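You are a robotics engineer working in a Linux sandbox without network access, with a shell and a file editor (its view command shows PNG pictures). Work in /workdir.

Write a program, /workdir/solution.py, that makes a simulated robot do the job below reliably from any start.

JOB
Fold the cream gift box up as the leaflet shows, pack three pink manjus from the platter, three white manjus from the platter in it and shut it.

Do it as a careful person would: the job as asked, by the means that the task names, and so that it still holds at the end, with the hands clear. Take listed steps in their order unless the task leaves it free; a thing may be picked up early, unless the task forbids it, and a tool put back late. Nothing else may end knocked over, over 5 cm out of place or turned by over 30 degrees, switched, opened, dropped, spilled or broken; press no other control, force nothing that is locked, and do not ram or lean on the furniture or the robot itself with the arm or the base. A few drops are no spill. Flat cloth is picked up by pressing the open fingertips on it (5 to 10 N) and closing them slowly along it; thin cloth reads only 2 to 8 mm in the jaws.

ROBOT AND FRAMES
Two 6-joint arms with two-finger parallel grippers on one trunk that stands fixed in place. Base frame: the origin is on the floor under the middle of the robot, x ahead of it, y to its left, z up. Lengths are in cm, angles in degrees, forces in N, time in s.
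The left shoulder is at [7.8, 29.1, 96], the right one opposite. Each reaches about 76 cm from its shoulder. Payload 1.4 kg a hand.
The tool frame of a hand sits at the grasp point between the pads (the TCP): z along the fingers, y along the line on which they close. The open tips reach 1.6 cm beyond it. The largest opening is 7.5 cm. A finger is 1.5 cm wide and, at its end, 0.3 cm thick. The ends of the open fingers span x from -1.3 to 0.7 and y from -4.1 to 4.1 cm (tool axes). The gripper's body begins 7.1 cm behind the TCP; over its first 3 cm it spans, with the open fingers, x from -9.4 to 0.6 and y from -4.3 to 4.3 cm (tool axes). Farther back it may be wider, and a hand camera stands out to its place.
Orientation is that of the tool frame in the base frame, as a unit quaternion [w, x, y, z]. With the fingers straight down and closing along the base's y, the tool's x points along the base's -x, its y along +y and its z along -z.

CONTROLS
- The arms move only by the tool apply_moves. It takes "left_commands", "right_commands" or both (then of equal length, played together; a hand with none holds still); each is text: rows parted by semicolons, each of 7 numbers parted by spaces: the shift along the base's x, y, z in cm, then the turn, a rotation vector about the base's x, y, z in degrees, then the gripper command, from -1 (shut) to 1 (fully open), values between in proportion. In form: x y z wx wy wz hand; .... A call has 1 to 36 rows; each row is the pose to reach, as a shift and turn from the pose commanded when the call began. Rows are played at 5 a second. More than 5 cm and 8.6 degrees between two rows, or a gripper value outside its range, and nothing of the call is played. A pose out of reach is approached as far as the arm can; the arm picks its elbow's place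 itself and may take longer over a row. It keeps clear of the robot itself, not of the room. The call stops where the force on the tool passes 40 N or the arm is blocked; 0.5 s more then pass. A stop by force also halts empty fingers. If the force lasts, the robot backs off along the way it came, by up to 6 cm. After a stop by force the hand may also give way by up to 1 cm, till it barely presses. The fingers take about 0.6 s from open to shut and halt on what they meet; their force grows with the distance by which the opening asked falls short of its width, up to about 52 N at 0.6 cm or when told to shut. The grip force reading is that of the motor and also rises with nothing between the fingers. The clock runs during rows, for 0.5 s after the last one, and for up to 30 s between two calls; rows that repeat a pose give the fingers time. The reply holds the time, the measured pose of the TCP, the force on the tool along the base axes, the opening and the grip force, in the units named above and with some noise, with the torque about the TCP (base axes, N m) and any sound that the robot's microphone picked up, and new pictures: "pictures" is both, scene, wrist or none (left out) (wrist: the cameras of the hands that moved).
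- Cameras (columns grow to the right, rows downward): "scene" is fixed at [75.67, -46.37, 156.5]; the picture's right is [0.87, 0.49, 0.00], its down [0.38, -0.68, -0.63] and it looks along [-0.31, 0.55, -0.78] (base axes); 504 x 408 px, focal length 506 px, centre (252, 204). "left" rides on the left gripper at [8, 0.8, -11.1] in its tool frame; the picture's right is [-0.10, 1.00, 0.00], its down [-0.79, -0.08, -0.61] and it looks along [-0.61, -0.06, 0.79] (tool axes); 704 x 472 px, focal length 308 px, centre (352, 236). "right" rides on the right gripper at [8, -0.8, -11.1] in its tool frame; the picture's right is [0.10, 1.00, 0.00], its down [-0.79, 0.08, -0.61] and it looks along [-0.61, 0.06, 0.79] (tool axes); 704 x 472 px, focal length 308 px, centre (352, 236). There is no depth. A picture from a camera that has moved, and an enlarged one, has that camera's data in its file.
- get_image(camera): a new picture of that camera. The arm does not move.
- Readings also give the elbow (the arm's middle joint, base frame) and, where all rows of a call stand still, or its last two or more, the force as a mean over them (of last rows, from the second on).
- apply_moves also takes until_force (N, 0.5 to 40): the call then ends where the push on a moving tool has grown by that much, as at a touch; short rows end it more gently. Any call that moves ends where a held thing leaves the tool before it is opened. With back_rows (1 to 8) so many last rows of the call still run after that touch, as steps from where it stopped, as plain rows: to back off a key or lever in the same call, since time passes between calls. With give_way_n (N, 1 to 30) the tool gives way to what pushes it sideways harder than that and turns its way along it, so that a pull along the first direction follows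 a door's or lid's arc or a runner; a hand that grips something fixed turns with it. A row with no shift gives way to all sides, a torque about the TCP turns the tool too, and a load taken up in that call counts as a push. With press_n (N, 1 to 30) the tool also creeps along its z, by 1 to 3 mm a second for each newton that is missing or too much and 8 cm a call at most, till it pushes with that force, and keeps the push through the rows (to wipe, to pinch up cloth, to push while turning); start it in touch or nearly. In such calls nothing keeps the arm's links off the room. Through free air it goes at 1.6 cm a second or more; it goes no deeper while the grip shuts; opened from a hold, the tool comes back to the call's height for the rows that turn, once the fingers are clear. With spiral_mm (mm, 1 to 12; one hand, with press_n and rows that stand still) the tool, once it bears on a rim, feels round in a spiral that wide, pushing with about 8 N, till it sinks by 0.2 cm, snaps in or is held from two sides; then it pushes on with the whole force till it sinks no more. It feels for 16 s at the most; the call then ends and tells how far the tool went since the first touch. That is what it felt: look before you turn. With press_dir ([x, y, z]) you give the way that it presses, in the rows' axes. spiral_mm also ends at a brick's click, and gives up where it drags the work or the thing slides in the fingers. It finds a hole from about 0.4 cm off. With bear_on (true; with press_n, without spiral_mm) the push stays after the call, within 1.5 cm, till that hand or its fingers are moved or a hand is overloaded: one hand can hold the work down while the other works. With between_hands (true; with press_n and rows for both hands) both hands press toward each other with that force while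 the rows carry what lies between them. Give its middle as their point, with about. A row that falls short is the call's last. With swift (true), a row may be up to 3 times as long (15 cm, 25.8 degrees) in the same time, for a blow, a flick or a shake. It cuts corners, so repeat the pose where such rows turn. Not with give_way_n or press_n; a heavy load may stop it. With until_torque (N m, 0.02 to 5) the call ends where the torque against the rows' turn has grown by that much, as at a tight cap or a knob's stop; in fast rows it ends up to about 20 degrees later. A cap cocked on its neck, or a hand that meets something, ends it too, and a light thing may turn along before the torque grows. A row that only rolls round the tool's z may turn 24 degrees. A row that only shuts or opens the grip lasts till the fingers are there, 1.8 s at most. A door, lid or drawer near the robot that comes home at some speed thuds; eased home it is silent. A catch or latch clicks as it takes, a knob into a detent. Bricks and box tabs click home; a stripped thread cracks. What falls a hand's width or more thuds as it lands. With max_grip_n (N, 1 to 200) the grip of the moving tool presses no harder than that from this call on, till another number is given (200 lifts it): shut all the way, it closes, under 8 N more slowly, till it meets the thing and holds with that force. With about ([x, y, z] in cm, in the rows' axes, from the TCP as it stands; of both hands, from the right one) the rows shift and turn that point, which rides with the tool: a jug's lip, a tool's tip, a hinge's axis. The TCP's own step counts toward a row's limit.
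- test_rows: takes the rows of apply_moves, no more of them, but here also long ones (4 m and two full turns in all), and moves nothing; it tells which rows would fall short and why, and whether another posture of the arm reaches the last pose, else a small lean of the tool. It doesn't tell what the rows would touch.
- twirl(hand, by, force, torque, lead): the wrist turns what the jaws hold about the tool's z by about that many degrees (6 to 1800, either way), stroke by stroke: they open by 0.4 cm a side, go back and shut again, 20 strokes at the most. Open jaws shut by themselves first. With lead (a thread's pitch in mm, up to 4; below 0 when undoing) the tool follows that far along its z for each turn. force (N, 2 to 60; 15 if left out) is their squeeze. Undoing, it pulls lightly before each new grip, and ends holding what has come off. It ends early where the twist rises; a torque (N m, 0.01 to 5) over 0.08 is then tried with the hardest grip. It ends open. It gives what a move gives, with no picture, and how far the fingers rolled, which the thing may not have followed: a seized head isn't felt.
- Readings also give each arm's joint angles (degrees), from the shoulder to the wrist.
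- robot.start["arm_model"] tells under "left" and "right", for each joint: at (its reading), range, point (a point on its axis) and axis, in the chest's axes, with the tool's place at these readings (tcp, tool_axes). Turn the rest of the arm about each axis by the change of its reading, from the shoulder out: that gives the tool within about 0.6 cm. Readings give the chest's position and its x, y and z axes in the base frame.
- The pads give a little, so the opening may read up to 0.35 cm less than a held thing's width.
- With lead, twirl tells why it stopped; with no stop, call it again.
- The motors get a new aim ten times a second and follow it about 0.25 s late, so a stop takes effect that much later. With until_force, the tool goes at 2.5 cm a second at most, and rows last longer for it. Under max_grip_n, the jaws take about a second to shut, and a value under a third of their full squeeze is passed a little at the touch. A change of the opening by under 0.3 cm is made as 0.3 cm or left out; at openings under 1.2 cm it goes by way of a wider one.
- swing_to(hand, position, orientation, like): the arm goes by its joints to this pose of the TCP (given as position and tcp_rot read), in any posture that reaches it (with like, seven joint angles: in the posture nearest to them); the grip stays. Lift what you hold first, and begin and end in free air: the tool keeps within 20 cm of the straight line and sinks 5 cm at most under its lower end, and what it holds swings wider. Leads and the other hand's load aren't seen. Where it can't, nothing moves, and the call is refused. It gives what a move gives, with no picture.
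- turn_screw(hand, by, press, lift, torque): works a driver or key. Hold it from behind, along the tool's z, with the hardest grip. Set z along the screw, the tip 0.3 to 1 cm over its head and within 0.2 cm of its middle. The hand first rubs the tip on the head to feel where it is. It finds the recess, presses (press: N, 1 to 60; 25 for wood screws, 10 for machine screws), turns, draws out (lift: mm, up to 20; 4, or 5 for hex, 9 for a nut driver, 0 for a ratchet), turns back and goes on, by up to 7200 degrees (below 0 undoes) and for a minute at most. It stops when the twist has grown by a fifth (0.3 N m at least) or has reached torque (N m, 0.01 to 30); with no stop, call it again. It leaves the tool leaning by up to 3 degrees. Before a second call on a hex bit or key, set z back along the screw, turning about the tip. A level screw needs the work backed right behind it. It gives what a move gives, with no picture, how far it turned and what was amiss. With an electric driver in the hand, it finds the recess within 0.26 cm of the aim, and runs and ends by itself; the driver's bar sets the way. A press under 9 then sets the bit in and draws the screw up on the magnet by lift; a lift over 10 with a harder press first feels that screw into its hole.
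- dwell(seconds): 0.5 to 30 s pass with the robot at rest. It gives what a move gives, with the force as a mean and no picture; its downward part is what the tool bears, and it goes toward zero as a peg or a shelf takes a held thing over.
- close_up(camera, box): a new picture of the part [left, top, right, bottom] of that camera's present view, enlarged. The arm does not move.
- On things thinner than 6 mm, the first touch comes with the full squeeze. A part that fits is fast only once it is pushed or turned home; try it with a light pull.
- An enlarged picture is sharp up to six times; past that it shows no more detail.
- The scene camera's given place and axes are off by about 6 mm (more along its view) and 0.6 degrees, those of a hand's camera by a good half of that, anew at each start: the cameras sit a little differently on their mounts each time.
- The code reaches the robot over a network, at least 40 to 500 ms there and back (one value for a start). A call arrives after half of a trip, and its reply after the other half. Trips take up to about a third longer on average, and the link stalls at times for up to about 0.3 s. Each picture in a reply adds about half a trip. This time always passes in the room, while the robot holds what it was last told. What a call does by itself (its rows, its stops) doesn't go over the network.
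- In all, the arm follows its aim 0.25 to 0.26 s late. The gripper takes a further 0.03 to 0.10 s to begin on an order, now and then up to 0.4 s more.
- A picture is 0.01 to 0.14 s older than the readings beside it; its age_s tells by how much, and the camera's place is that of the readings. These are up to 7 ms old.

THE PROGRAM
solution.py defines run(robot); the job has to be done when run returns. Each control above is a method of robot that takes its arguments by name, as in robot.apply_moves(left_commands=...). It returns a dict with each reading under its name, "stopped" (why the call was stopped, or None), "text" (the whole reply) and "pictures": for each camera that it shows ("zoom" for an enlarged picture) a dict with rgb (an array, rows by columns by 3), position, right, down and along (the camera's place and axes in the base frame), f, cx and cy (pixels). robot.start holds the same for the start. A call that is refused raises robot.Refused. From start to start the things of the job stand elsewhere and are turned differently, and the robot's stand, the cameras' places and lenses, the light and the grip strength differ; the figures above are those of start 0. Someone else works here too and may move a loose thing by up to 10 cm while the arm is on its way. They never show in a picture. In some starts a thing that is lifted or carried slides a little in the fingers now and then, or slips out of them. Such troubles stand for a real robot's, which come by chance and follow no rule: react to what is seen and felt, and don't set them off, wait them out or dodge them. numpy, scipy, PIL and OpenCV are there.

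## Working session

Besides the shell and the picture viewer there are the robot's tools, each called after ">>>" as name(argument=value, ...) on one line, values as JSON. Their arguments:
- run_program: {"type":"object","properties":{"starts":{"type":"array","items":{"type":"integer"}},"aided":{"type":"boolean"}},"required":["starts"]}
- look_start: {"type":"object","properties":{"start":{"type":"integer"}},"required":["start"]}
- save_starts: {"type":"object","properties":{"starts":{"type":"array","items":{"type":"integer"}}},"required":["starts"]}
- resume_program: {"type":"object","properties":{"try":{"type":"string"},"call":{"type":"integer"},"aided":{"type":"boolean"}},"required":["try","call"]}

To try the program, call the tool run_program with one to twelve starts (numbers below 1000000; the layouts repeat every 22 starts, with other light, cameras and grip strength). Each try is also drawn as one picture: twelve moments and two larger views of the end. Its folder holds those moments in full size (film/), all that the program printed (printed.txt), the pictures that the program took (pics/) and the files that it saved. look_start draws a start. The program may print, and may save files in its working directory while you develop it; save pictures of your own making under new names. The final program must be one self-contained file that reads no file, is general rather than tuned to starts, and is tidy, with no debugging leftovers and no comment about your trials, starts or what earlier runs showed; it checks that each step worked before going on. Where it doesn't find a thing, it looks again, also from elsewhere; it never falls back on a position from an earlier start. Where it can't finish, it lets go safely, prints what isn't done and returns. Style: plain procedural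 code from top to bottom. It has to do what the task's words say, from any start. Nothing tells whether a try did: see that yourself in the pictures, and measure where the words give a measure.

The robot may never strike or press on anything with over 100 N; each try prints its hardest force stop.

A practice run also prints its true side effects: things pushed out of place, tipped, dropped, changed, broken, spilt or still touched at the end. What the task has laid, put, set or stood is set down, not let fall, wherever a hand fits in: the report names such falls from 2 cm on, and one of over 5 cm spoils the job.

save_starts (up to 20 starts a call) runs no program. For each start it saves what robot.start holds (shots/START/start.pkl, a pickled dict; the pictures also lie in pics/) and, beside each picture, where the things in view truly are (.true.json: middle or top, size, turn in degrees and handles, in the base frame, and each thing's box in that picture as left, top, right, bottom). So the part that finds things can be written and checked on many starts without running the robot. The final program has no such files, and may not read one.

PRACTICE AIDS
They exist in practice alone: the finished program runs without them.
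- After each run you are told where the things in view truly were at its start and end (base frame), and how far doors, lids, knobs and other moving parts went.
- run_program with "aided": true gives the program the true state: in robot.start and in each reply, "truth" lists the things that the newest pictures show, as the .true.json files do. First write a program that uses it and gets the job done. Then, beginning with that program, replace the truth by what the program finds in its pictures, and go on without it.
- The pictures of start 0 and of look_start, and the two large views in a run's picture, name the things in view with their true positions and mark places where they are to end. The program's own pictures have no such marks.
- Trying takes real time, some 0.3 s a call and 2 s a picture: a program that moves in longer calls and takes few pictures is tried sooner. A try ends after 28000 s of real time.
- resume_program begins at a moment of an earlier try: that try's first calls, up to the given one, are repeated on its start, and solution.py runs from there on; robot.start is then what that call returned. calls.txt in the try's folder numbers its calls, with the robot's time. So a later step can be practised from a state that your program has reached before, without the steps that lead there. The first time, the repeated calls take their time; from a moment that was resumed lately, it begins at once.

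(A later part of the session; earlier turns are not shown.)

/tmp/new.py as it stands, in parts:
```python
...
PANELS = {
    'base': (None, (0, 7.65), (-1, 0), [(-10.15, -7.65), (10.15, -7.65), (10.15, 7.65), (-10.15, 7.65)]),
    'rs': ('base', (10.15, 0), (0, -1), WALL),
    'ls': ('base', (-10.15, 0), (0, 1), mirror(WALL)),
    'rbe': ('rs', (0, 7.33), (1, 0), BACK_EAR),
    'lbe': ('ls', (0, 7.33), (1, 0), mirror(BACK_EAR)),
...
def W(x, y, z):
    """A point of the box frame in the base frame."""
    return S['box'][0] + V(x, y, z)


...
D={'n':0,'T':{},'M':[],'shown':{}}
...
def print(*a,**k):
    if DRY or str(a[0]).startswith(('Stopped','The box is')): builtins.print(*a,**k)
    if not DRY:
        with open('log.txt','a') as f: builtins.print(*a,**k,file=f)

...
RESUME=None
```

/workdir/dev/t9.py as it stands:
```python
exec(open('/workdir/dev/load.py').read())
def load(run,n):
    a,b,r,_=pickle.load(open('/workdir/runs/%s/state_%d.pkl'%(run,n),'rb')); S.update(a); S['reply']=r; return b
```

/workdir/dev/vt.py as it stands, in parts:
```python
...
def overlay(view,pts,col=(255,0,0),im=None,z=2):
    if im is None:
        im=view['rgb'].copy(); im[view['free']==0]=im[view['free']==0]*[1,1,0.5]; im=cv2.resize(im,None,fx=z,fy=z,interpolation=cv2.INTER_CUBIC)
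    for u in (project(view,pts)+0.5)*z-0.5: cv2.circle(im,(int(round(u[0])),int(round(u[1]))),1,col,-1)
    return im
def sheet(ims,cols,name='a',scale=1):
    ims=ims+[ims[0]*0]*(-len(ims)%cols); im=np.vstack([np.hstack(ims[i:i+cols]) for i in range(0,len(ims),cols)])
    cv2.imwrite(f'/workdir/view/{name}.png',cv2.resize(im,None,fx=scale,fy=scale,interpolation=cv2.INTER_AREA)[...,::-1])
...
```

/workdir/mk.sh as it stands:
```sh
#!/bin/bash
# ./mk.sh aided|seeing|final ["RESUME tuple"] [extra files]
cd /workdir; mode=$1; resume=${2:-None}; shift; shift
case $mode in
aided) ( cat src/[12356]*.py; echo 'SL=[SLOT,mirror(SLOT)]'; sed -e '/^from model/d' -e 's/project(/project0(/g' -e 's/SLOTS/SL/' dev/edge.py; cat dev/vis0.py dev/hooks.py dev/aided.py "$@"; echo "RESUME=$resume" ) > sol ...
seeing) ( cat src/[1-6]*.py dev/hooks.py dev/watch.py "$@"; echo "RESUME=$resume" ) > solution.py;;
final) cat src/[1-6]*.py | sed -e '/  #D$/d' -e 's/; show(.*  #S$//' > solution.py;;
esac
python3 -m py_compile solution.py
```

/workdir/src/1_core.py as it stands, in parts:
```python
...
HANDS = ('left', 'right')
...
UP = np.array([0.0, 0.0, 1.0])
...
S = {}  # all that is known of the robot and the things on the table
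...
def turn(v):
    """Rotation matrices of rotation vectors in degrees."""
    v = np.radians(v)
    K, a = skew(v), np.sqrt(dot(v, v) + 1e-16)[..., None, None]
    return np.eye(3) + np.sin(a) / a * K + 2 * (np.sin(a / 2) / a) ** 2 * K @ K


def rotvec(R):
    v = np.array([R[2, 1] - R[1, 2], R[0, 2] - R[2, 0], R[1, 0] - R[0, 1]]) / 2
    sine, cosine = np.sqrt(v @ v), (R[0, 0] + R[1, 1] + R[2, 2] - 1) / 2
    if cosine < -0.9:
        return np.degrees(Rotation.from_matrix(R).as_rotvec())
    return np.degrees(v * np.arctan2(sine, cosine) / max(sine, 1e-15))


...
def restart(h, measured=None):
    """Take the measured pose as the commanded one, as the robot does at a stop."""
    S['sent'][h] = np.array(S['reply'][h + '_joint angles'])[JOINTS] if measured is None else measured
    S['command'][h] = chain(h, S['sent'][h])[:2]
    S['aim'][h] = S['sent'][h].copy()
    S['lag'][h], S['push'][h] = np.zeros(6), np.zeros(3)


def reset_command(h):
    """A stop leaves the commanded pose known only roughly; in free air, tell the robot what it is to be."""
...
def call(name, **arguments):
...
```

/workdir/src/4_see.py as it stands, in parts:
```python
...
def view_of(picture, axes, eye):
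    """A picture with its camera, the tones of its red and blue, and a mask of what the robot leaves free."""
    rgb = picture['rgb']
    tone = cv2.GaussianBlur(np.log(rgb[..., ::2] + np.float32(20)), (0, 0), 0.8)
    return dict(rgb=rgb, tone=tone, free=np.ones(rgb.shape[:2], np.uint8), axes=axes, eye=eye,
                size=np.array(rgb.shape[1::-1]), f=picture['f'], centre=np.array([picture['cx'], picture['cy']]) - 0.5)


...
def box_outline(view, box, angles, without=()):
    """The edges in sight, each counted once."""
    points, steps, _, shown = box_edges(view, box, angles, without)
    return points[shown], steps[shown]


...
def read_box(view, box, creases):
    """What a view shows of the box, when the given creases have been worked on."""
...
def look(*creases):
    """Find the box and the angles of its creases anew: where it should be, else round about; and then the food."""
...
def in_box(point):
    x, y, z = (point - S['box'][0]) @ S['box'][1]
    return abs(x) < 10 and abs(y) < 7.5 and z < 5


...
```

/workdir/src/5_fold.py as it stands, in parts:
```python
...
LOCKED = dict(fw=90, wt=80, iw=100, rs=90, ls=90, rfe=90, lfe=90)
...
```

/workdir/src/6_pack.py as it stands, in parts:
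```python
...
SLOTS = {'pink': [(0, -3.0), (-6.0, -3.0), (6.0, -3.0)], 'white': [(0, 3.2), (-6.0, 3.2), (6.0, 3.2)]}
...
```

```bash
cd /workdir; cat > dev/x_hyb.py <<'E'

# resume a final-build try with the calibration of a survey-only run: RESUME=(state file, steps, slipped colour or None)
def resumed(robot,steps):
    a,b,r,_=pickle.load(open('/workdir/runs/'+RESUME[0],'rb'))
    S.update({k:a[k] for k in ('cal','mount','scene','things','back','front','mounts','manjus','box')}); D.update(b); D['shown']={}; D['n']=1000
    for h in HANDS: restart(h); S['unsure'].add(h); S['grip'][h]=S['reply'][h+'_finger_gap']*(S['reply'][h+'_finger_gap']>0.3)
    for h in HANDS: reset_command(h)
    call('get_image',camera='scene')
    t=D['T']['box']; e0=D['e0']
    S['box']=np.array(t['centre'])-e0,turn([0,0,t['yaw']])
    S['angle']={k:v['now'] for k,v in D['T'].items() if 'now' in v and k in PANELS}; print('truth',S['angle'])
    S['angle'].update(LOCKED); S['fixed']=set(LOCKED)
    old=S['manjus']; S['manjus']=[]
    for x in D['M']:
        at=np.array(x['centre'])-e0*[1,1,0]; print('manju',x['name'],(at-S['box'][0])@S['box'][1])
        S['manjus'].append(dict(colour=x['name'].split()[0],at=at,seen=True,packed=bool(in_box(at))))
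    if RESUME[2]:
        slots=[W(x,y,1.7) for row in SLOTS.values() for x,y in row]
        off=[m for m in S['manjus'] if m['packed'] and np.linalg.norm(slots-m['at'],axis=1).min()>1.5]
        for m in off: S['manjus']=[k for k in S['manjus'] if k is not m]
        while len(S['manjus'])<6: S['manjus'].append(dict(colour=RESUME[2],at=S['things']['platter'][0]+1.8*UP,seen=False,packed=False))
    look()
    return RESUME[1] if isinstance(RESUME[1],list) else steps[RESUME[1]:]
E
cat > /tmp/two.py <<'E'
_persist=persist
def persist(what,done,step,creases,place=None,tries=7): _persist(what,done,step,creases,place,2 if what=='shut the lid' else tries)
E
./mk.sh seeing "('111_start129/state_49.pkl',7,None)" dev/x_hyb.py /tmp/two.py
```

```text
(no output)
```

>>> resume_program(try="110_start129", call=583, aided=true)

```text
start 129: the program ran to its end; ended at 1699 s after 44 calls; force stops 0; side effects: none; picture: runs/112_start129/film.png
truly, at the start (base frame, cm): cream gift box middle [42.4, 12.1, 72.1], turned -45.0 degrees; pink manju middle [57.6, -4.6, 74.2], turned -45.0 degrees; cream gift box inside top [42.5, 12.2, 72.3], turned -45.0 degrees; pink manju middle [63.1, 0.9, 74.2], turned -45.0 degrees; pink manju middle [52.1, -10.1, 74.2], turned -45.0 degrees; white manju middle [57.8, -15.8, 74.2], turned -45.0 degrees; white manju middle [63.3, -10.2, 74.2], turned -45.0 degrees; white manju middle [68.8, -4.7, 74.2], turned -45.0 degrees; cream gift box left front ear middle [26.1, 13.9, 72.1], turned to -0.0 degrees (shut 90.0, open 0.0); cream gift box inner wall middle [31.0, 0.9, 72.1], turned to -0.0 degrees (shut 90.0, open 0.0); cream gift box wall top middle [33.1, 2.9, 72.1], turned to -0.0 degrees (shut 90.0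, open 0.0); cream gift box front wall middle [35.1, 4.9, 72.1], turned to -0.0 degrees (shut 90.0, open 0.0); cream gift box right front ear middle [44.0, -4.1, 72.1], turned to -0.0 degrees (shut 90.0, open 0.0); cream gift box left side middle [33.4, 21.1, 72.1], turned to 0.0 degrees (shut 90.0, open 0.0); cream gift box left back ear middle [40.6, 28.3, 72.1], turned to 0.0 degrees (shut 90.0, open 0.0); cream gift box right side middle [51.3, 3.1, 72.1], turned to 0.0 degrees (shut 90.0, open 0.0)
truly, at the end (base frame, cm): cream gift box middle [35.7, 8.9, 72.1], turned -45.0 degrees; cream gift box inside top [35.8, 9.0, 72.3], turned -45.0 degrees; pink manju middle [37.6, 2.2, 73.7], turned -112.0 degrees; pink manju middle [38.3, 11.3, 73.7], turned -22.0 degrees; white manju middle [42.3, 6.8, 73.7], turned -49.0 degrees; white manju middle [29.1, 10.7, 73.7], turned -7.0 degrees; cream gift box left back ear middle [35.7, 19.3, 74.7], turned to 89.5 degrees (shut 90.0, open 0.0); cream gift box left side middle [28.5, 16.1, 74.7], turned to 89.7 degrees (shut 90.0, open 0.0); cream gift box left lid wing middle [29.2, 16.0, 75.0], turned to 93.5 degrees (shut 90.0, open 0.0); cream gift box back wall middle [41.2, 14.4, 74.7], turned to 87.8 degrees (shut 90.0, open 0.0); cream gift box lid middle [36.1, 9.4, 76.9], turned to 94.7 degrees (shut 90.0, open 0.0); cream gift box left front ear middle [25.4, 8.9, 74.7], turned to 89.6 degrees (shut 90.0, open 0.0)
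truly, parts that move: cream gift box left front ear turns from 90 (shut) to 0 (open) degrees: -0 at the start, -8.5 to 148.7 on the way, 89.6 at the end; cream gift box inner wall turns from 90 (shut) to 0 (open) degrees: -0 at the start, -0.1 to 123.8 on the way, 96.1 at the end; cream gift box wall top turns from 90 (shut) to 0 (open) degrees: -0 at the start, -0 to 86.8 on the way, 83 at the end; cream gift box front wall turns from 90 (shut) to 0 (open) degrees: -0 at the start, -0 to 90.7 on the way, 89.5 at the end; cream gift box right front ear turns from 90 (shut) to 0 (open) degrees: -0 at the start, -12.2 to 148.5 on the way, 89.6 at the end; cream gift box left side turns from 90 (shut) to 0 (open) degrees: 0 at the start, 0 to 138.7 on the way, 89.7 at the end; cream gift box left back ear turns from 90 (shut) to 0 (open) degrees: 0 at the start, -8.5 to 153.3 on the way, 89.5 at the end; cream gift box right side turns from 90 (shut) to 0 (open) degrees: 0 at the start, 0 to 140.5 on the way, 89.7 at the end
The box is folded, packed and shut.
```

```bash
cd /workdir; cut -c1-220 runs/112_start129/log.txt; sed -n '583,627p' runs/110_start129/calls.txt | tr '\n' ';'; echo; tail -45 runs/112_start129/calls.txt | tr '\n' ';'
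```

```text
   off left [0. 0. 0.]
   reset left [0. 0. 0.]
   off right [0. 0. 0.]
   reset right [-0.06 -0.07 -0.  ]
truth {'lfe': 89.6, 'iw': -0.0, 'wt': -0.0, 'fw': -0.0, 'rfe': -0.0, 'ls': 90.1, 'lbe': 84.3, 'rs': 0.0, 'llw': 94.2, 'l': 7.7, 'bw': 24.2, 'lf': 56.4, 'rbe': 0.0, 'rlw': 88.3}
manju pink manju [-0.14 -3.11  1.7 ]
manju pink manju [ 6.08 -3.39  1.7 ]
manju pink manju [0.14 3.54 1.7 ]
manju white manju [-6.15  3.04  1.7 ]
manju white manju [6.15 3.18 1.7 ]
manju white manju [-5.94 -3.39  1.7 ]
 = [1004] look u19.1 v32.4 -45 q0.78 e[-0.1 -0. ] -0
   @ 1005 cpu 3 wall 2312
 > shut the lid l c1.0 lf2.2 p[2. 27. 12.] z[0.6 -0.4] r c1.1 robot1.1 p[1. -10. 7.] z[-0.2 0.6] ap1.6
[1009] seat R [1.9 -7.9 4.5] e[0.4 -0.5 -0.2] F[2. -4. 14.] g1.8 lfe=90 iw=96 wt=83 fw=90 rfe=90 ls=90 rs=90 rbe=89 box[-0.1 -0.6]-0
[1025] lid L [1.7 5.5 6.4] e[0.2 0.4 -0. ] F[1. 4. 1.] g7.4 l=56 bw=90 lf=56 rbe=90 box[-0.1 -0.6]-0
[1027] free L [1.7 5.2 6.3] e[0.2 0.4 0.1] F[0. 1. 2.] g7.4 fw=90 lbe=90 l=60 box[-0.1 -0.8]-0
 = [1028] look u19.0 v32.2 -45 q0.53 e[-0.1 -0.1] 0 rbe0/90 lbe84/90 l60 llw93
[1029] lower L [1.7 5.3 6.1] e[0.1 0.2 0.1] F[-1. 1. 2.] g7.4 l=62 box[-0.1 -0.6]0
 = [1030] look u19.0 v32.2 -45 q0.55 e[-0.1 -0.1] 0 rbe0/90 lbe84/90 l62 llw93
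[1032] tuck L [1.6 5. 5.8] e[-0. -0. -0.2] F[0. 3. 2.] g7.4 R [1.8 -5.3 8.4] e[0.2 -0.2 -0.3] F[1. -5. 2.] g0.0 l=73 bw=85 lf=112 box[-0.1 -0.7]0
[1033] in L [1.5 4.5 5.1] e[-0.1 -0.1 -0.2] F[1. 4. 3.] g7.4 R [1.7 -6.1 5.4] e[0. -0.4 -0.7] F[0. -3. 0.] g0.0 l=81 bw=89 lf=109 box[-0.1 -0.7]0
[1038] press L [0.7 4.6 4.3] e[-0.9 0.2 -0.3] F[-1. 2. 14.] g7.4 llw=94 l=93 rlw=88 box[-0.1 -0.6]0
 = [1043] look u19.0 v32.2 -45 q0.71 e[-0.1 -0. ] -0 lbe81/90 bw88 l95 rlw81 llw36/94 lf88
   @ 1044 cpu 10 wall 2499
The box is folded, packed and shut.
583 1599.1 s close_up;584 1604.1 s apply_moves;585 1604.3 s close_up;586 1605.4 s apply_moves;587 1608.3 s apply_moves;588 1612.0 s apply_moves;589 1613.9 s apply_moves;590 1616.0 s apply_moves;591 1618.1 s apply_moves;592 1620.3 s apply_moves;593 1622.4 s apply_moves;594 1624.3 s apply_moves;595 1626.2 s apply_moves;596 1627.7 s apply_moves;597 1629.2 s apply_moves;598 1631.2 s apply_moves;599 1633.1 s apply_moves;600 1635.0 s apply_moves;601 1636.3 s apply_moves;602 1637.8 s apply_moves;603 1640.2 s apply_moves;604 1642.9 s apply_moves;605 1643.1 s close_up;606 1645.5 s apply_moves;607 1645.8 s close_up;608 1648.1 s apply_moves;609 1648.3 s close_up;610 1650.8 s apply_moves;611 1651.0 s close_up;612 1653.4 s apply_moves;613 1655.7 s apply_moves;614 1658.2 s apply_moves;615 1661.2 s apply_moves;616 1662.4 s apply_moves;617 1664.8 s apply_moves;618 1668.9 s apply_moves;619 1670.4 s apply_moves;620 1671.9 s apply_moves;621 1680.6 s dwell;622 1684.5 s apply_moves;623 1688.5 s apply_moves;624 1694.2 s dwell;625 1694.4 s close_up;626 1696.8 s close_up;627 1703.2 s apply_moves;
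583 1599.1 s close_up;584 1600.2 s swing_to;585 1601.1 s swing_to;586 1601.2 s get_image;587 1601.5 s close_up;588 1603.8 s close_up;589 1608.9 s apply_moves;590 1609.1 s close_up;591 1610.4 s apply_moves;592 1613.3 s apply_moves;593 1617.2 s apply_moves;594 1619.1 s apply_moves;595 1621.0 s apply_moves;596 1622.9 s apply_moves;597 1624.8 s apply_moves;598 1626.7 s apply_moves;599 1628.7 s apply_moves;600 1630.6 s apply_moves;601 1632.8 s apply_moves;602 1634.1 s apply_moves;603 1635.8 s apply_moves;604 1637.5 s apply_moves;605 1639.2 s apply_moves;606 1641.0 s apply_moves;607 1642.3 s apply_moves;608 1643.8 s apply_moves;609 1646.1 s apply_moves;610 1649.0 s apply_moves;611 1649.3 s close_up;612 1651.6 s apply_moves;613 1651.8 s close_up;614 1656.1 s apply_moves;615 1658.6 s apply_moves;616 1661.5 s apply_moves;617 1662.8 s apply_moves;618 1665.1 s apply_moves;619 1669.4 s apply_moves;620 1671.0 s apply_moves;621 1672.5 s apply_moves;622 1681.2 s dwell;623 1685.1 s apply_moves;624 1688.8 s apply_moves;625 1694.5 s dwell;626 1694.7 s close_up;627 1698.7 s close_up;
```

```bash
cd /workdir; cat dev/ask.py; cat dev/vt.py | head -40; for n in 646 667 669 671 673 729 760; do cat runs/110_start129/pics/${n}_zoom.json; echo; done
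```

```text
exec(open('/workdir/dev/t9.py').read())
from collections import Counter
import sys
D=load(sys.argv[1],int(sys.argv[2])); globals().update({k:v for k,v in G.items() if k[0]!='_' and k not in('S','D')})
print({k:round(float(v)) for k,v in S['angle'].items()}, S['box'][0]@BEARING, S['front'],S['back'],S['things']['platter'][0]@BEARING)
for h in HANDS: print(S['cal'][h][:6],S['cal'][h][12:18])
_r=G['ranked']
def rk(options,enough=1.5,keep=200):
    out=_r(options,enough,keep); c=Counter(); best={}
    for cost,h,path,touch in options[:900]:
        G['WHY'][0]=(0,'reach'); r,_=rate(h,path,touch); k=h[0]+':'+G['WHY'][0][1]; c[k]+=1; best[k]=max(best.get(k,-99),r)
    print('   why',len(out),'of',len(options),*[f'{k} n{n} {best[k]:.1f};' for k,n in c.most_common(8)])
    return out
G['ranked']=rk
class E(Exception): pass
def dbg(w,*os):
    o,B=S['box']; print(w,*[f"{a['hand'][0]} c{a['cost']:.1f} {a['why'][1]}{a['why'][0]:.1f} p{(B.T@(a['path'][0]['p']-o)).round(0)} z{(B.T@a['path'][0]['R'][:,2]).round(1)[:2]}" for a in os]); G['AB']=os; raise E
G['debug']=dbg
for s in sys.argv[3:]:
    try: exec(s)
    except (E,Trouble) as e: print(e)
"""vision test helpers"""
import sys,os,pickle,json,glob,time,numpy as np,cv2
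G={'DRY':True}
exec(compile(''.join(open(f).read() for f in sorted(glob.glob('/workdir/src/[1-6]*.py')))+open('/workdir/dev/hooks.py').read(),'sol','exec'),G)
globals().update({k:v for k,v in G.items() if not k.startswith('__')})
def load(path):
    s,d,r,x=pickle.load(open(path,'rb')); S.clear(); S.update(s); S['reply']=r; return d,x
def overlay(view,pts,col=(255,0,0),im=None,z=2):
    if im is None:
        im=view['rgb'].copy(); im[view['free']==0]=im[view['free']==0]*[1,1,0.5]; im=cv2.resize(im,None,fx=z,fy=z,interpolation=cv2.INTER_CUBIC)
    for u in (project(view,pts)+0.5)*z-0.5: cv2.circle(im,(int(round(u[0])),int(round(u[1]))),1,col,-1)
    return im
def sheet(ims,cols,name='a',scale=1):
    ims=ims+[ims[0]*0]*(-len(ims)%cols); im=np.vstack([np.hstack(ims[i:i+cols]) for i in range(0,len(ims),cols)])
    cv2.imwrite(f'/workdir/view/{name}.png',cv2.resize(im,None,fx=scale,fy=scale,interpolation=cv2.INTER_AREA)[...,::-1])
def fit_cam(view,box,spread=(0.7,0.7,0.7,0.7,0.7,0.7),ranges=(20,12,8,5,3,2,2)):
    def v(x): return dict(view,axes=turn(x[:3])@view['axes'],eye=view['eye']+x[3:])
    e=box_edges(view,box,{})
    x,q=refine(view,lambda x:draw(v(x),*e),np.array(spread),ranges); return v(x),x,q
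{"position": [64.07, -65.83, 142.23], "right": [0.9743, 0.2251, 0.0], "down": [0.1417, -0.6133, -0.777], "along": [-0.1749, 0.7571, -0.6295], "f": 1143.7, "cx": 279.5, "cy": 235.6, "age_s": 0.034}
{"position": [64.07, -65.83, 142.23], "right": [0.9743, 0.2251, 0.0], "down": [0.1417, -0.6133, -0.777], "along": [-0.1749, 0.7571, -0.6295], "f": 1514.4, "cx": 395.2, "cy": 181.0, "age_s": 0.032}
{"position": [64.07, -65.83, 142.23], "right": [0.9743, 0.2251, 0.0], "down": [0.1417, -0.6133, -0.777], "along": [-0.1749, 0.7571, -0.6295], "f": 1504.5, "cx": 401.0, "cy": 177.2, "age_s": 0.03}
{"position": [64.07, -65.83, 142.23], "right": [0.9743, 0.2251, 0.0], "down": [0.1417, -0.6133, -0.777], "along": [-0.1749, 0.7571, -0.6295], "f": 1494.6, "cx": 409.3, "cy": 176.0, "age_s": 0.045}
{"position": [64.07, -65.83, 142.23], "right": [0.9743, 0.2251, 0.0], "down": [0.1417, -0.6133, -0.777], "along": [-0.1749, 0.7571, -0.6295], "f": 1494.6, "cx": 418.7, "cy": 173.3, "age_s": 0.04}
{"position": [64.07, -65.83, 142.23], "right": [0.9743, 0.2251, 0.0], "down": [0.1417, -0.6133, -0.777], "along": [-0.1749, 0.7571, -0.6295], "f": 1504.5, "cx": 403.7, "cy": 174.5, "age_s": 0.028}
{"position": [64.07, -65.83, 142.23], "right": [0.9743, 0.2251, 0.0], "down": [0.1417, -0.6133, -0.777], "along": [-0.1749, 0.7571, -0.6295], "f": 1510.6, "cx": 415.1, "cy": 170.3, "age_s": 0.019}
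```

```bash
cd /workdir/dev; cat > /tmp/r129.py <<'E'
exec(open('/workdir/dev/vt.py').read())
from PIL import Image
D,_=load('/workdir/runs/112_start129/state_1005.pkl')
def pview(run,n):
    j=json.load(open(f'/workdir/runs/{run}/pics/{n}_zoom.json')); j['rgb']=np.array(Image.open(f'/workdir/runs/{run}/pics/{n}_zoom.png').convert('RGB'))
    return view_of(j,S['scene']['axes'],S['scene']['eye'])
ims=[]
S['angle'].update(bw=90,l=60)
print({k:round(float(v)) for k,v in S['angle'].items()})
for n in (667,669,671,673,729,760):
    v=pview('110_start129',n)
    M=np.array([[1500/v['f'],0,400-v['centre'][0]*1500/v['f']],[0,1500/v['f'],180-v['centre'][1]*1500/v['f']]])
    ims.append(cv2.warpAffine(v['rgb'],M,(504,408)))
    b,a,q=read_box(v,S['box'],('l',))
    print(n,(b[0]-S['box'][0])@S['box'][1],rotvec(b[1]@S['box'][1].T)[2].round(1),round(q,2),{k:round(float(x)) for k,x in a.items() if k in('bw','l','lf','rlw','llw')})
    im=overlay(v,box_outline(v,b,a)[0],z=1)
    ims[-1]=cv2.warpAffine(im,M,(504,408))
sheet(ims,3,'a')
E
python3 /tmp/r129.py
```

```text
{'lfe': 90, 'iw': 100, 'wt': 80, 'fw': 90, 'rfe': 90, 'ls': 90, 'lbe': 85, 'rs': 90, 'llw': 96, 'l': 60, 'bw': 90, 'lf': 58, 'rbe': 0, 'rlw': 90}
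667 [ 0.05 -0.53  0.  ] -0.5 0.52 {'llw': 93, 'l': 59, 'bw': 90, 'lf': 56, 'rlw': 88}
669 [-0.07 -1.15  0.  ] -1.4 0.56 {'llw': 93, 'l': 61, 'bw': 90, 'lf': 58, 'rlw': 89}
671 [-0.15 -1.7   0.  ] -1.8 0.52 {'llw': 93, 'l': 61, 'bw': 91, 'lf': 61, 'rlw': 88}
673 [-0.11 -1.97  0.  ] -1.5 0.55 {'llw': 93, 'l': 59, 'bw': 91, 'lf': 62, 'rlw': 88}
729 [ 0.36 -0.41  0.  ] 0.9 0.6 {'llw': 93, 'l': 69, 'bw': 88, 'lf': 58, 'rlw': 89}
760 [ 0.1  -0.91  0.  ] 3.0 0.58 {'llw': 93, 'l': 67, 'bw': 90, 'lf': 61, 'rlw': 89}
```

View /workdir/view/a.png

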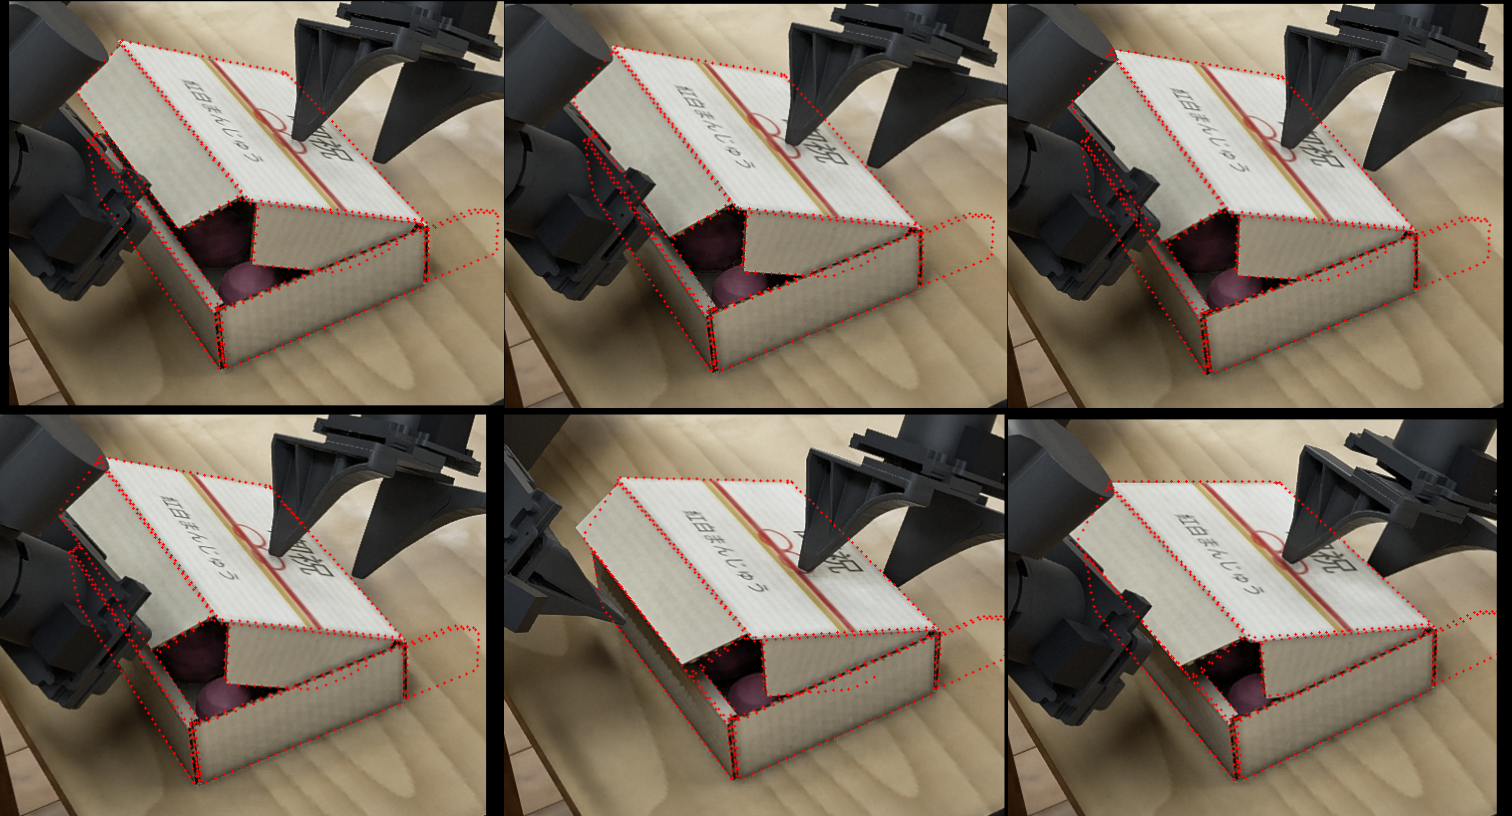

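```bash
cd /workdir; for d in runs/09[1789]_start* runs/107_start*; do [ -f $d/log.txt ] || continue; echo "$d" | cut -c6-; sed -n '/> shut the lid/,$p' $d/log.txt | grep -E '\] (free|lower|tuck|in) |look' | sed -E 's/ [LR] \[[^]]*\] e\[[^]]*\] F\[[^]]*\] g[0-9.]+//g; s/u[0-9.]+ v[0-9.]+ -?[0-9]+ //; s/\[[0-9]+\] //; s/(r|l)(f|b)e[=0-9\/]+ ?//g; s/(rs|ls|fw|wt|iw|rlw|llw)[=0-9\/]+ ?//g; s/e\[[^]]*\] -?[0-9]+//' | head -9 | tr '\n' '|' | cut -c1-330; echo; done | grep -v '^$' | paste - - | head -32
```

```text
091_start22	091_start23
free l=63 box[ 0.1 -0. ]-0| = look q0.73  l64 |tuck bw=88 l=68 lf=118 box[ 0.1 -0.2]-0|in bw=90 l=78 lf=110 box[ 0.1 -0.2]-0| = look q0.65  bw88 l95 lf102| = look q0.63  bw88 l96 lf102|	091_start24
free l=64 box[0.3 0.4]1| = look q0.68  l63 |tuck bw=85 l=72 lf=112 box[0.6 0.4]-0|in bw=90 l=79 lf=109 box[0.6 0.4]-0| = look q0.72  bw88 l92 lf67|	091_start26
091_start31	091_start36
free l=58 box[1.2 0.3]0| = look q0.65  l57 |lower l=59 box[1.2 0.3]-1| = look q0.66  l58 |lower  box[1.2 0.5]-0| = look q0.67  l58 |lower l=61 box[1.3 0.7]-0| = look q0.67  l61 |tuck bw=89 l=68 lf=115 box[1.3 0.7]-0|	091_start37
free l=61 box[-0.2  0. ]-0| = look q0.75  l61 |tuck bw=85 l=71 lf=109 box[-0.2  0.2]1|in bw=90 l=79 box[-0.2  0.2]1| = look q0.76  bw88 l94 lf102|	091_start38
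free l=61 box[ 0.1 -0.2]-1| = look q0.76  l61|tuck bw=86 l=69 lf=112 box[ 0.2 -0. ]-1|in bw=90 l=79 lf=108 box[ 0.2 -0. ]-1| = look q0.58  bw97/88 l85/94 lf84| = look q0.48  bw96/88 l88/94 lf78| = look q0.46  bw96/88 l85/94 lf84|	091_start39
091_start41	free l=60 box[-0.2 -0.4]-1| = look q0.65  l60|lower l=62 box[-0.  -0.2]-0| = look q0.65  l62 |tuck l=68 bw=88 lf=114 box[ 0. -0.]-0|in l=77 bw=90 lf=111 box[ 0. -0.]-0| = look q0.67  bw88 l95 lf88| = look q0.67  bw88 l95 lf88|
091_start42	091_start43
097_start44	free l=64 box[0.6 0.3]-0| = look q0.64  l63 |tuck bw=88 l=69 lf=115 box[0.8 0.1]-0|in bw=90 l=78 lf=110 box[0.8 0.1]-0| = look q0.73  bw88 l94 lf88|
097_start47	free l=60 box[ 0.7 -0. ]-0| = look q0.69  l61 |tuck bw=86 l=70 lf=112 box[0.9 0.3]0|in bw=90 l=78 lf=109 box[0.9 0.3]0| = look q0.75  bw88 l94 lf99|
097_start48	free l=58 box[-0.4 -0.6]-1| = look q0.67  l58|lower l=60 box[-0.4 -0.6]0| = look q0.67  l60|lower l=61 box[-0.3 -0.2]0| = look q0.70  l61|tuck bw=85 l=72 lf=114 box[-0.2  0.4]1|in bw=90 l=80 lf=110 box[-0.2  0.4]2| = look q0.79  bw89 l95 lf96|
097_start49	free l=60 box[1.  0.9]-0| = look q0.66  l59 |lower l=61 box[1.  0.9]0| = look q0.61  l60 |lower  box[0.9 0.7]-0| = look q0.61  l60 |lower  box[0.9 0.9]0| = look q0.61  l61 |tuck bw=87 l=67 lf=114 box[1.  1.4]-0|
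097_start50	free l=61 box[ 0.6 -0.2]-1| = look q0.69  l62 |tuck bw=88 l=67 lf=116 box[ 0.8 -0. ]-1|in bw=90 l=76 lf=111 box[ 0.8 -0. ]-1| = look q0.62  bw97/88 l84/93 lf84| = look q0.55  bw97/88 l86/93 lf82/87|
097_start51	free l=60 box[0.8 0.5]-0| = look q0.75  l60 |lower l=64 box[0.9 0.7]0| = look q0.75  l64 |tuck bw=85 l=72 lf=111 box[0.8 0.7]0|in bw=89 l=81 lf=106 box[0.8 0.7]0| = look q0.62  bw96/88 l88/95 lf79| = look q0.71  bw88 l96 lf93|
097_start52	free l=63 box[-0.3 -0.8]-2| = look q0.45  l63 lf80/66|tuck bw=89 l=66 lf=116 box[-0.3 -0.8]-2|in bw=90 l=78 lf=110 box[-0.3 -0.8]-2| = look q0.74  bw86 l95 lf68|
097_start54	free l=59 box[-0.6 -1.1]-0| = look q0.55  l59 lf70/65|lower l=60 box[-0.7 -1. ]-1| = look q0.47  l60 lf76/65|tuck bw=85 l=70 lf=121 box[-0.7 -1. ]-1|in bw=90 l=76 lf=123 box[-0.7 -1. ]-1| = look q0.59  bw88 l95 lf88| = look q0.59  bw88 l94 lf88| = look q0.60  bw88 l94 lf88|
097_start55	free l=62 box[-0.2 -0.2]0| = look q0.75  l62 |tuck bw=89 l=66 lf=118 box[-0.1 -0.3]-0|in bw=90 l=78 lf=111 box[-0.1 -0.3]-0| = look q0.64  bw96/88 l87/93 lf80| = look q0.62  bw96/88 l87/93 lf80|
097_start56	free l=62 box[ 0.5 -0.2]0| = look q0.64  l62 |tuck bw=88 l=67 lf=117 box[ 0.7 -0.1]0|in bw=90 l=78 lf=109 box[ 0.7 -0.1]0| = look q0.76  bw88 l94 lf106|
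097_start57	free l=59 box[1.4 0. ]-2| = look q0.64  l59|lower  box[ 1.3 -0. ]-0| = look q0.63  l60 |lower l=60 box[1.2 0.1]-0| = look q0.64  l61|tuck l=58 lf=107 box[1.3 0.7]0|in l=69 lf=106 box[1.3 0.6]0| = look q0.68  bw50 l56/52 lf4/48|
097_start62	free l=62 box[ 0.6 -0.4]0| = look q0.67  l62 lf65|tuck bw=85 l=70 lf=108 box[0.7 0. ]-0|in bw=90 l=77 box[0.7 0. ]-0| = look q0.70  bw88 l94 lf115/85| = look q0.70  bw88 l94 lf115/85|
099_start106	free l=64 box[0.3 0.3]1| = look q0.71  l64 |tuck bw=88 l=69 lf=113 box[0.4 0.2]1|in bw=90 l=79 lf=109 box[0.4 0.2]1| = look q0.71  bw89 l94 lf101|
099_start108	free l=60 box[0.6 0.3]-0| = look q0.49  l57/60 lf76/64|tuck bw=85 l=69 lf=116 box[0.6 0.3]-0|in bw=90 l=76 box[0.6 0.3]-0| = look q0.62  bw88 l95 lf87| = look q0.62  bw88 l95 lf87|
099_start22	free l=63 box[0.9 0.7]0| = look q0.72  l63 |tuck bw=88 l=68 lf=116 box[1.1 0.7]-0|in bw=90 l=77 lf=111 box[1.1 0.7]-0| = look q0.60  bw96/88 l85/93 lf83| = look q0.67  bw97/88 l84/93 lf84|
099_start26	free l=63 box[-0.7 -0.1]0| = look q0.65  l63|tuck bw=85 l=72 lf=114 box[-0.6 -0.1]1|in bw=90 l=80 lf=108 box[-0.6 -0.1]1| = look q0.65  bw88 l95 lf110| = look q0.67  bw88 l95 lf88|
099_start31	099_start39
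free l=63 box[0.1 0.2]-1| = look q0.51  l62 lf69/61|tuck bw=85 l=71 lf=106 box[0.2 0.6]-2|in bw=90 l=79 lf=104 box[0.2 0.6]-2| = look q0.58  bw96/88 l85/95 lf81| = look q0.67  bw88 l96 lf96|	107_start31
free l=60 box[0.8 0. ]-0| = look q0.65  l59 |lower  box[ 0.7 -0.1]-1| = look q0.57  l59 lf66/58|lower  box[0.7 0. ]-2| = look q0.62  l59 lf67/58|lower l=61 lf=59 box[0.8 0.3]-1| = look q0.63  l60 lf67/59|lower  box[0.9 0.5]-1|	
```

```bash
cd /workdir; sed -n '/> shut the lid/,$p' runs/097_start57/log.txt | cut -c1-200 | head -40; echo; sed -n '/> shut the lid/,$p' runs/097_start49/log.txt | cut -c1-200 | head -18;  echo; sed -n '/> shut the lid/,$p' runs/107_start31/log.txt | cut -c1-200 | head -20
```

```text
 > shut the lid l c1.1 rbe2.0 p[2. 28. 10.] z[0.5 -0.2] r c0.9 robot0.7 p[1. -10. 7.] z[-0.2 0.7] ap0.3
[485] seat R [1.6 -7.6 4. ] e[0.1 -0.3 -0.7] F[1. -2. 10.] g1.9  box[1.5 0.5]-2
[501] lid L [1.7 5.6 6.4] e[0.2 0.5 -0.1] F[-1. 2. 1.] g7.4 bw=90 l=54 box[1.5 0.5]-2
[503] free L [1.6 5.1 6.3] e[0.1 0.3 0.1] F[3. 5. 1.] g7.4 l=59 box[1.4 0. ]-2
 = [504] look u19.4 v31.7 -47 q0.64 e[-0.1 -0.2] -0 rbe87/90 l59
[505] lower L [1.4 5. 6.1] e[-0. 0.1 -0.1] F[2. 3. 0.] g7.4  box[ 1.3 -0. ]-0
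 = [506] look u19.4 v30.8 -47 q0.63 e[-0. -0.2] -0 l60 llw39
[507] lower L [1.4 5. 6.1] e[-0. 0.1 -0.1] F[1. 4. 0.] g7.4 l=60 box[1.2 0.1]-0
 = [508] look u19.4 v30.1 -47 q0.64 e[-0.1 -0.2] 0 rbe93/90 l61
[510] tuck L [1.3 5.6 6.4] e[-0. -0.1 0.2] F[0. 3. 2.] g7.4 R [1.9 -5.4 8. ] e[0.3 -0.4 -0.7] F[1. -5. 1.] g0.0 l=58 lf=107 box[1.3 0.7]0
[511] in L [1.3 5.2 6. ] e[-0.1 -0.1 0.5] F[1. 6. 5.] g7.4 R [1.6 -6.1 5.3] e[-0. -0.4 -0.8] F[1. -1. 0.] g0.0 l=69 lf=106 box[1.3 0.6]0
[516] press L [0.7 4.9 4.8] e[-0.7 -0.1 0.1] F[2. 3. 13.] g7.4 l=86 box[1.3 0.4]0
 = [521] look u19.3 v29.6 -47 q0.68 e[-0.1 -0.2] -0 bw50 l56/52 lf4/48
 = [523] look u19.3 v29.6 -47 q0.69 e[-0.1 -0.2] -0 bw50 l56/52 lf4/48
   @ 524 cpu 140 wall 2263
 > move the box l c1.7 manjus0.6 p[10. -5. 7.] z[-0. 0.3] 
[529] moved L [10.6 -1.4 3. ] e[-0.3 -0.1 -0.4] F[-3. -1. -1.] g0.2 bw=51 rbe=89 box[1.4 3. ]2
 = [532] look u19.6 v31.8 -45 q0.64 e[-0. -0.1] -0 l56/52 lf38/48
 = [534] look u19.6 v31.8 -45 q0.65 e[-0.1 -0.1] -0 l57/52 lf38/48
   @ 535 cpu 145 wall 2297
 > shut the lid l c0.5 rbe1.4 p[2. 13. 10.] z[0.1 -0.5] r c1.1 robot0.5 p[1. -10. 7.] z[-0.2 0.7] ap-0.1
 = [537] confirm u19.6 v31.8 -45 q0.63 e[-0. -0.1] -0 lf38/48
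[539] seat R [1.7 -7.4 3.9] e[0.2 -0.1 -0.7] F[0. 0. 9.] g1.9  box[1.3 0.8]-0
   # 546 stopped in row 3 (right hand): the held thing left the tool; the commanded pose is now the measured one
Trying to shut the lid: what was held has left the fingers
   off left [ 0.01  0.23 -0.18]
   reset left [ 0.13  0.03 -0.14]
   off right [0.25 0.39 0.21]
   reset right [ 0.03  0.31 -0.32]
 = [557] look u19.4 v32.1 -45 q0.71 e[-0.1 -0.1] -0 bw50 l55/52 lf45/48
   @ 558 cpu 149 wall 2367
 > shut the lid l c0.9 rbe1.4 p[2. 13. 10.] z[0.1 -0.5] r c1.2 robot0.6 p[1. -10. 7.] z[-0.2 0.7] ap0.0
[562] seat R [1.6 -7.8 4.3] e[0.1 -0.5 -0.3] F[1. -5. 14.] g1.9 fw=90 rlw=96 box[1.3 0.9]-0
[571] lid L [1.3 5.2 6. ] e[-0.2 0.1 -0.5] F[1. 3. -1.] g7.4 bw=87 l=66 lf=50 box[1.3 0.9]-0
[573] free L [1.2 4.9 5.7] e[-0.3 0. -0.4] F[1. 2. -0.] g7.4 fw=90 bw=89 l=70 rbe=90 box[1.3 0.9]-0
 = [574] look u19.4 v32.2 -44 q0.61 e[ 0. -0.1] -1 rbe78/90 lbe87 l70 llw43 lf51
[576] tuck L [1.3 5.2 5.7] e[-0.3 0.5 -0.5] F[2. 7. -1.] g7.5 R [1.4 -5.6 8.2] e[-0.1 -0.6 -0.5] F[1. -9. 4.] g0.0 bw=86 l=77 lf=84 box[1.6 1.3]1
[577] in L [1.3 4.8 4.9] e[-0.3 0.4 -0.6] F[2. 6. 2.] g7.4 R [1.7 -5.8 5.7] e[0.2 -0.1 -0.4] F[-1. -4. 1.] g0.0 bw=87 l=85 lf=92 box[1.7 1.3]2
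[582] press L [1.1 4.8 4.2] e[-0.5 0.7 -0.5] F[2. 3. 12.] g7.4 bw=90 llw=92 l=92 lf=88 box[1.7 1.3]2
 = [587] look u19.8 v32.6 -42 q0.72 e[-0.1 -0.1] -1 rbe78 lbe86/90 bw88 l96 llw46/92 lf106

 > shut the lid l c1.1 rbe2.0 p[2. 28. 10.] z[0.5 -0.2] r c1.1 robot0.6 p[1. -10. 7.] z[-0.2 0.6] ap0.3
[467] seat R [1.5 -8. 4.4] e[0. -0.6 -0.3] F[1. -5. 15.] g1.8  box[1.  1.3]1
[483] lid L [1.6 5.6 6.2] e[0.1 0.5 -0.2] F[1. 4. 0.] g7.4 bw=90 l=56 box[1.1 1.4]1
[485] free L [1.5 5.1 6.2] e[-0. 0.2 0. ] F[2. 4. 1.] g7.4 l=60 box[1.  0.9]-0
 = [486] look u18.7 v31.5 -45 q0.66 e[ 0. -0.2] 0 wt80/86 iw100/93 l59 rlw102
[487] lower L [1.5 5. 6.2] e[-0. 0.2 -0. ] F[1. 3. 0.] g7.4 l=61 box[1.  0.9]0
 = [488] look u18.6 v31.0 -46 q0.61 e[ 0. -0.2] 1 rbe87/90 wt80/86 iw100/93 l60 rlw102
[489] lower L [1.4 4.9 6.2] e[-0. 0. -0.] F[2. 2. 0.] g7.4  box[0.9 0.7]-0
 = [490] look u18.4 v30.4 -46 q0.61 e[ 0. -0.2] 0 rbe87/90 wt80/86 iw100/93 l60 rlw102
[491] lower L [1.4 5. 6.1] e[0.1 0.1 -0.1] F[1. 3. 0.] g7.4  box[0.9 0.9]0
 = [492] look u18.3 v29.9 -46 q0.61 e[ 0. -0.1] -0 rbe87/90 wt80/86 iw100/93 l61 rlw101
[494] tuck L [1.4 5.1 6.1] e[-0.2 -0.3 -0.1] F[-0. 2. 0.] g7.4 R [2.3 -5.1 8.5] e[0.2 -0. -0.2] F[1. -5. 1.] g0.0 bw=87 l=67 lf=114 box[1.  1.4]-0
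[495] in L [1.3 4.6 5.3] e[-0.2 -0.4 -0.2] F[3. 3. 2.] g7.4 R [2.2 -6.1 5.4] e[0.1 -0.4 -0.7] F[0. -2. 1.] g0.0 bw=90 l=77 lf=109 box[1.  1.4]-0
[500] press L [0.3 4.6 4.1] e[-1.2 -0.1 -0.6] F[2. 4. 12.] g7.4 bw=89 l=94 rbe=91 box[0.6 1.2]1
 = [505] look u17.8 v29.9 -46 q0.78 e[-0. -0.2] 1 bw88 l95 llw39/90 lf69
   @ 506 cpu 130 wall 2020
The box is folded, packed and shut.

 > shut the lid l c1.3 rbe1.0 p[3. 28. 10.] z[0.5 -0.2] r c1.4 robot-0.3 p[3. -10. 7.] z[-0.2 0.6] ap1.2
[544] seat R [3.4 -12.3 0.1] e[0.4 -4.9 -4.6] F[0. 0. 1.] g1.8 fw=89 ls=91 wt=89 lbe=90 bw=25 rfe=90 rs=89 rbe=90 box[0.7 0.5]1
   # 545 right hand out of reach, approached as far as the arm can: row 1 (row 1: the arm would meet the robot's body; short by 0.6 cm and 1.0 degrees)
[547] seat R [2.8 -7.5 4. ] e[-0.2 -0.6 -0.7] F[2. -4. 12.] g1.9 fw=90 rfe=91 box[0.7 0.5]1
[563] lid L [3.1 5.6 6.2] e[0.1 0.5 -0.2] F[2. 5. 1.] g7.3 bw=90 l=56 lf=58 rlw=103 box[0.7 0.5]1
[565] free L [3.1 5.1 6.1] e[0.1 0.2 -0.1] F[-0. 1. 1.] g7.4 fw=89 rfe=90 l=60 box[0.8 0. ]-0
 = [566] look u19.3 v31.5 -45 q0.65 e[ 0. -0.1] -0 rbe81/90 wt80/89 l59 llw38
[567] lower L [3.1 4.9 6.1] e[0.1 0.1 -0.1] F[1. 2. 1.] g7.4  box[ 0.7 -0.1]-1
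 = [568] look u19.1 v30.8 -45 q0.57 e[ 0.1 -0.1] -1 rbe81/90 wt80/89 l59 llw39 lf66/58
[569] lower L [3.1 4.9 6.1] e[0.1 0. -0.1] F[-0. 1. 2.] g7.4  box[0.7 0. ]-2
 = [570] look u19.0 v30.2 -46 q0.62 e[0.2 0. ] -1 rbe81/90 wt80/89 l59 rlw107/103 llw40 lf67/58
[571] lower L [3.1 5.2 6.1] e[0.2 0.2 -0.1] F[1. 2. 1.] g7.3 l=61 lf=59 box[0.8 0.3]-1
 = [572] look u18.9 v29.8 -47 q0.63 e[ 0.1 -0.1] -0 rbe82/90 wt80/89 l60 rlw108/103 llw41 lf67/59
[573] lower L [3. 5.4 6.1] e[0.2 0.4 -0.1] F[0. 3. 1.] g7.3  box[0.9 0.5]-1
[575] tuck L [2.8 5.1 6. ] e[-0. 0.1 -0.2] F[-0. 3. 0.] g7.4 R [3.9 -4.7 8.4] e[0.3 0.4 -0.3] F[1. -6. 3.] g0.0 bw=85 l=71 lf=114 rbe=89 box[0.8 0.5]-0
[576] in L [2.8 4.4 5.4] e[-0. -0.1 -0.1] F[2. 5. 3.] g7.4 R [3.9 -5.6 5.5] e[0.4 0.1 -0.6] F[1. -3. 0.] g0.0 bw=90 l=76 box[0.8 0.5]-0
   off right [-0.35 -0.39 -0.41]
   reset right [-0.02  0.26 -0.45]
[582] press L [2.2 4.6 4.2] e[-0.6 0.3 -0.6] F[1. 2. 13.] g7.4 bw=90 l=93 lf=87 rbe=92 rlw=100 box[0.6 0.5]-0
 = [587] look u18.8 v29.9 -48 q0.69 e[-0. -0.2] 1 bw88 l94 rlw108 llw44/94 lf90
```

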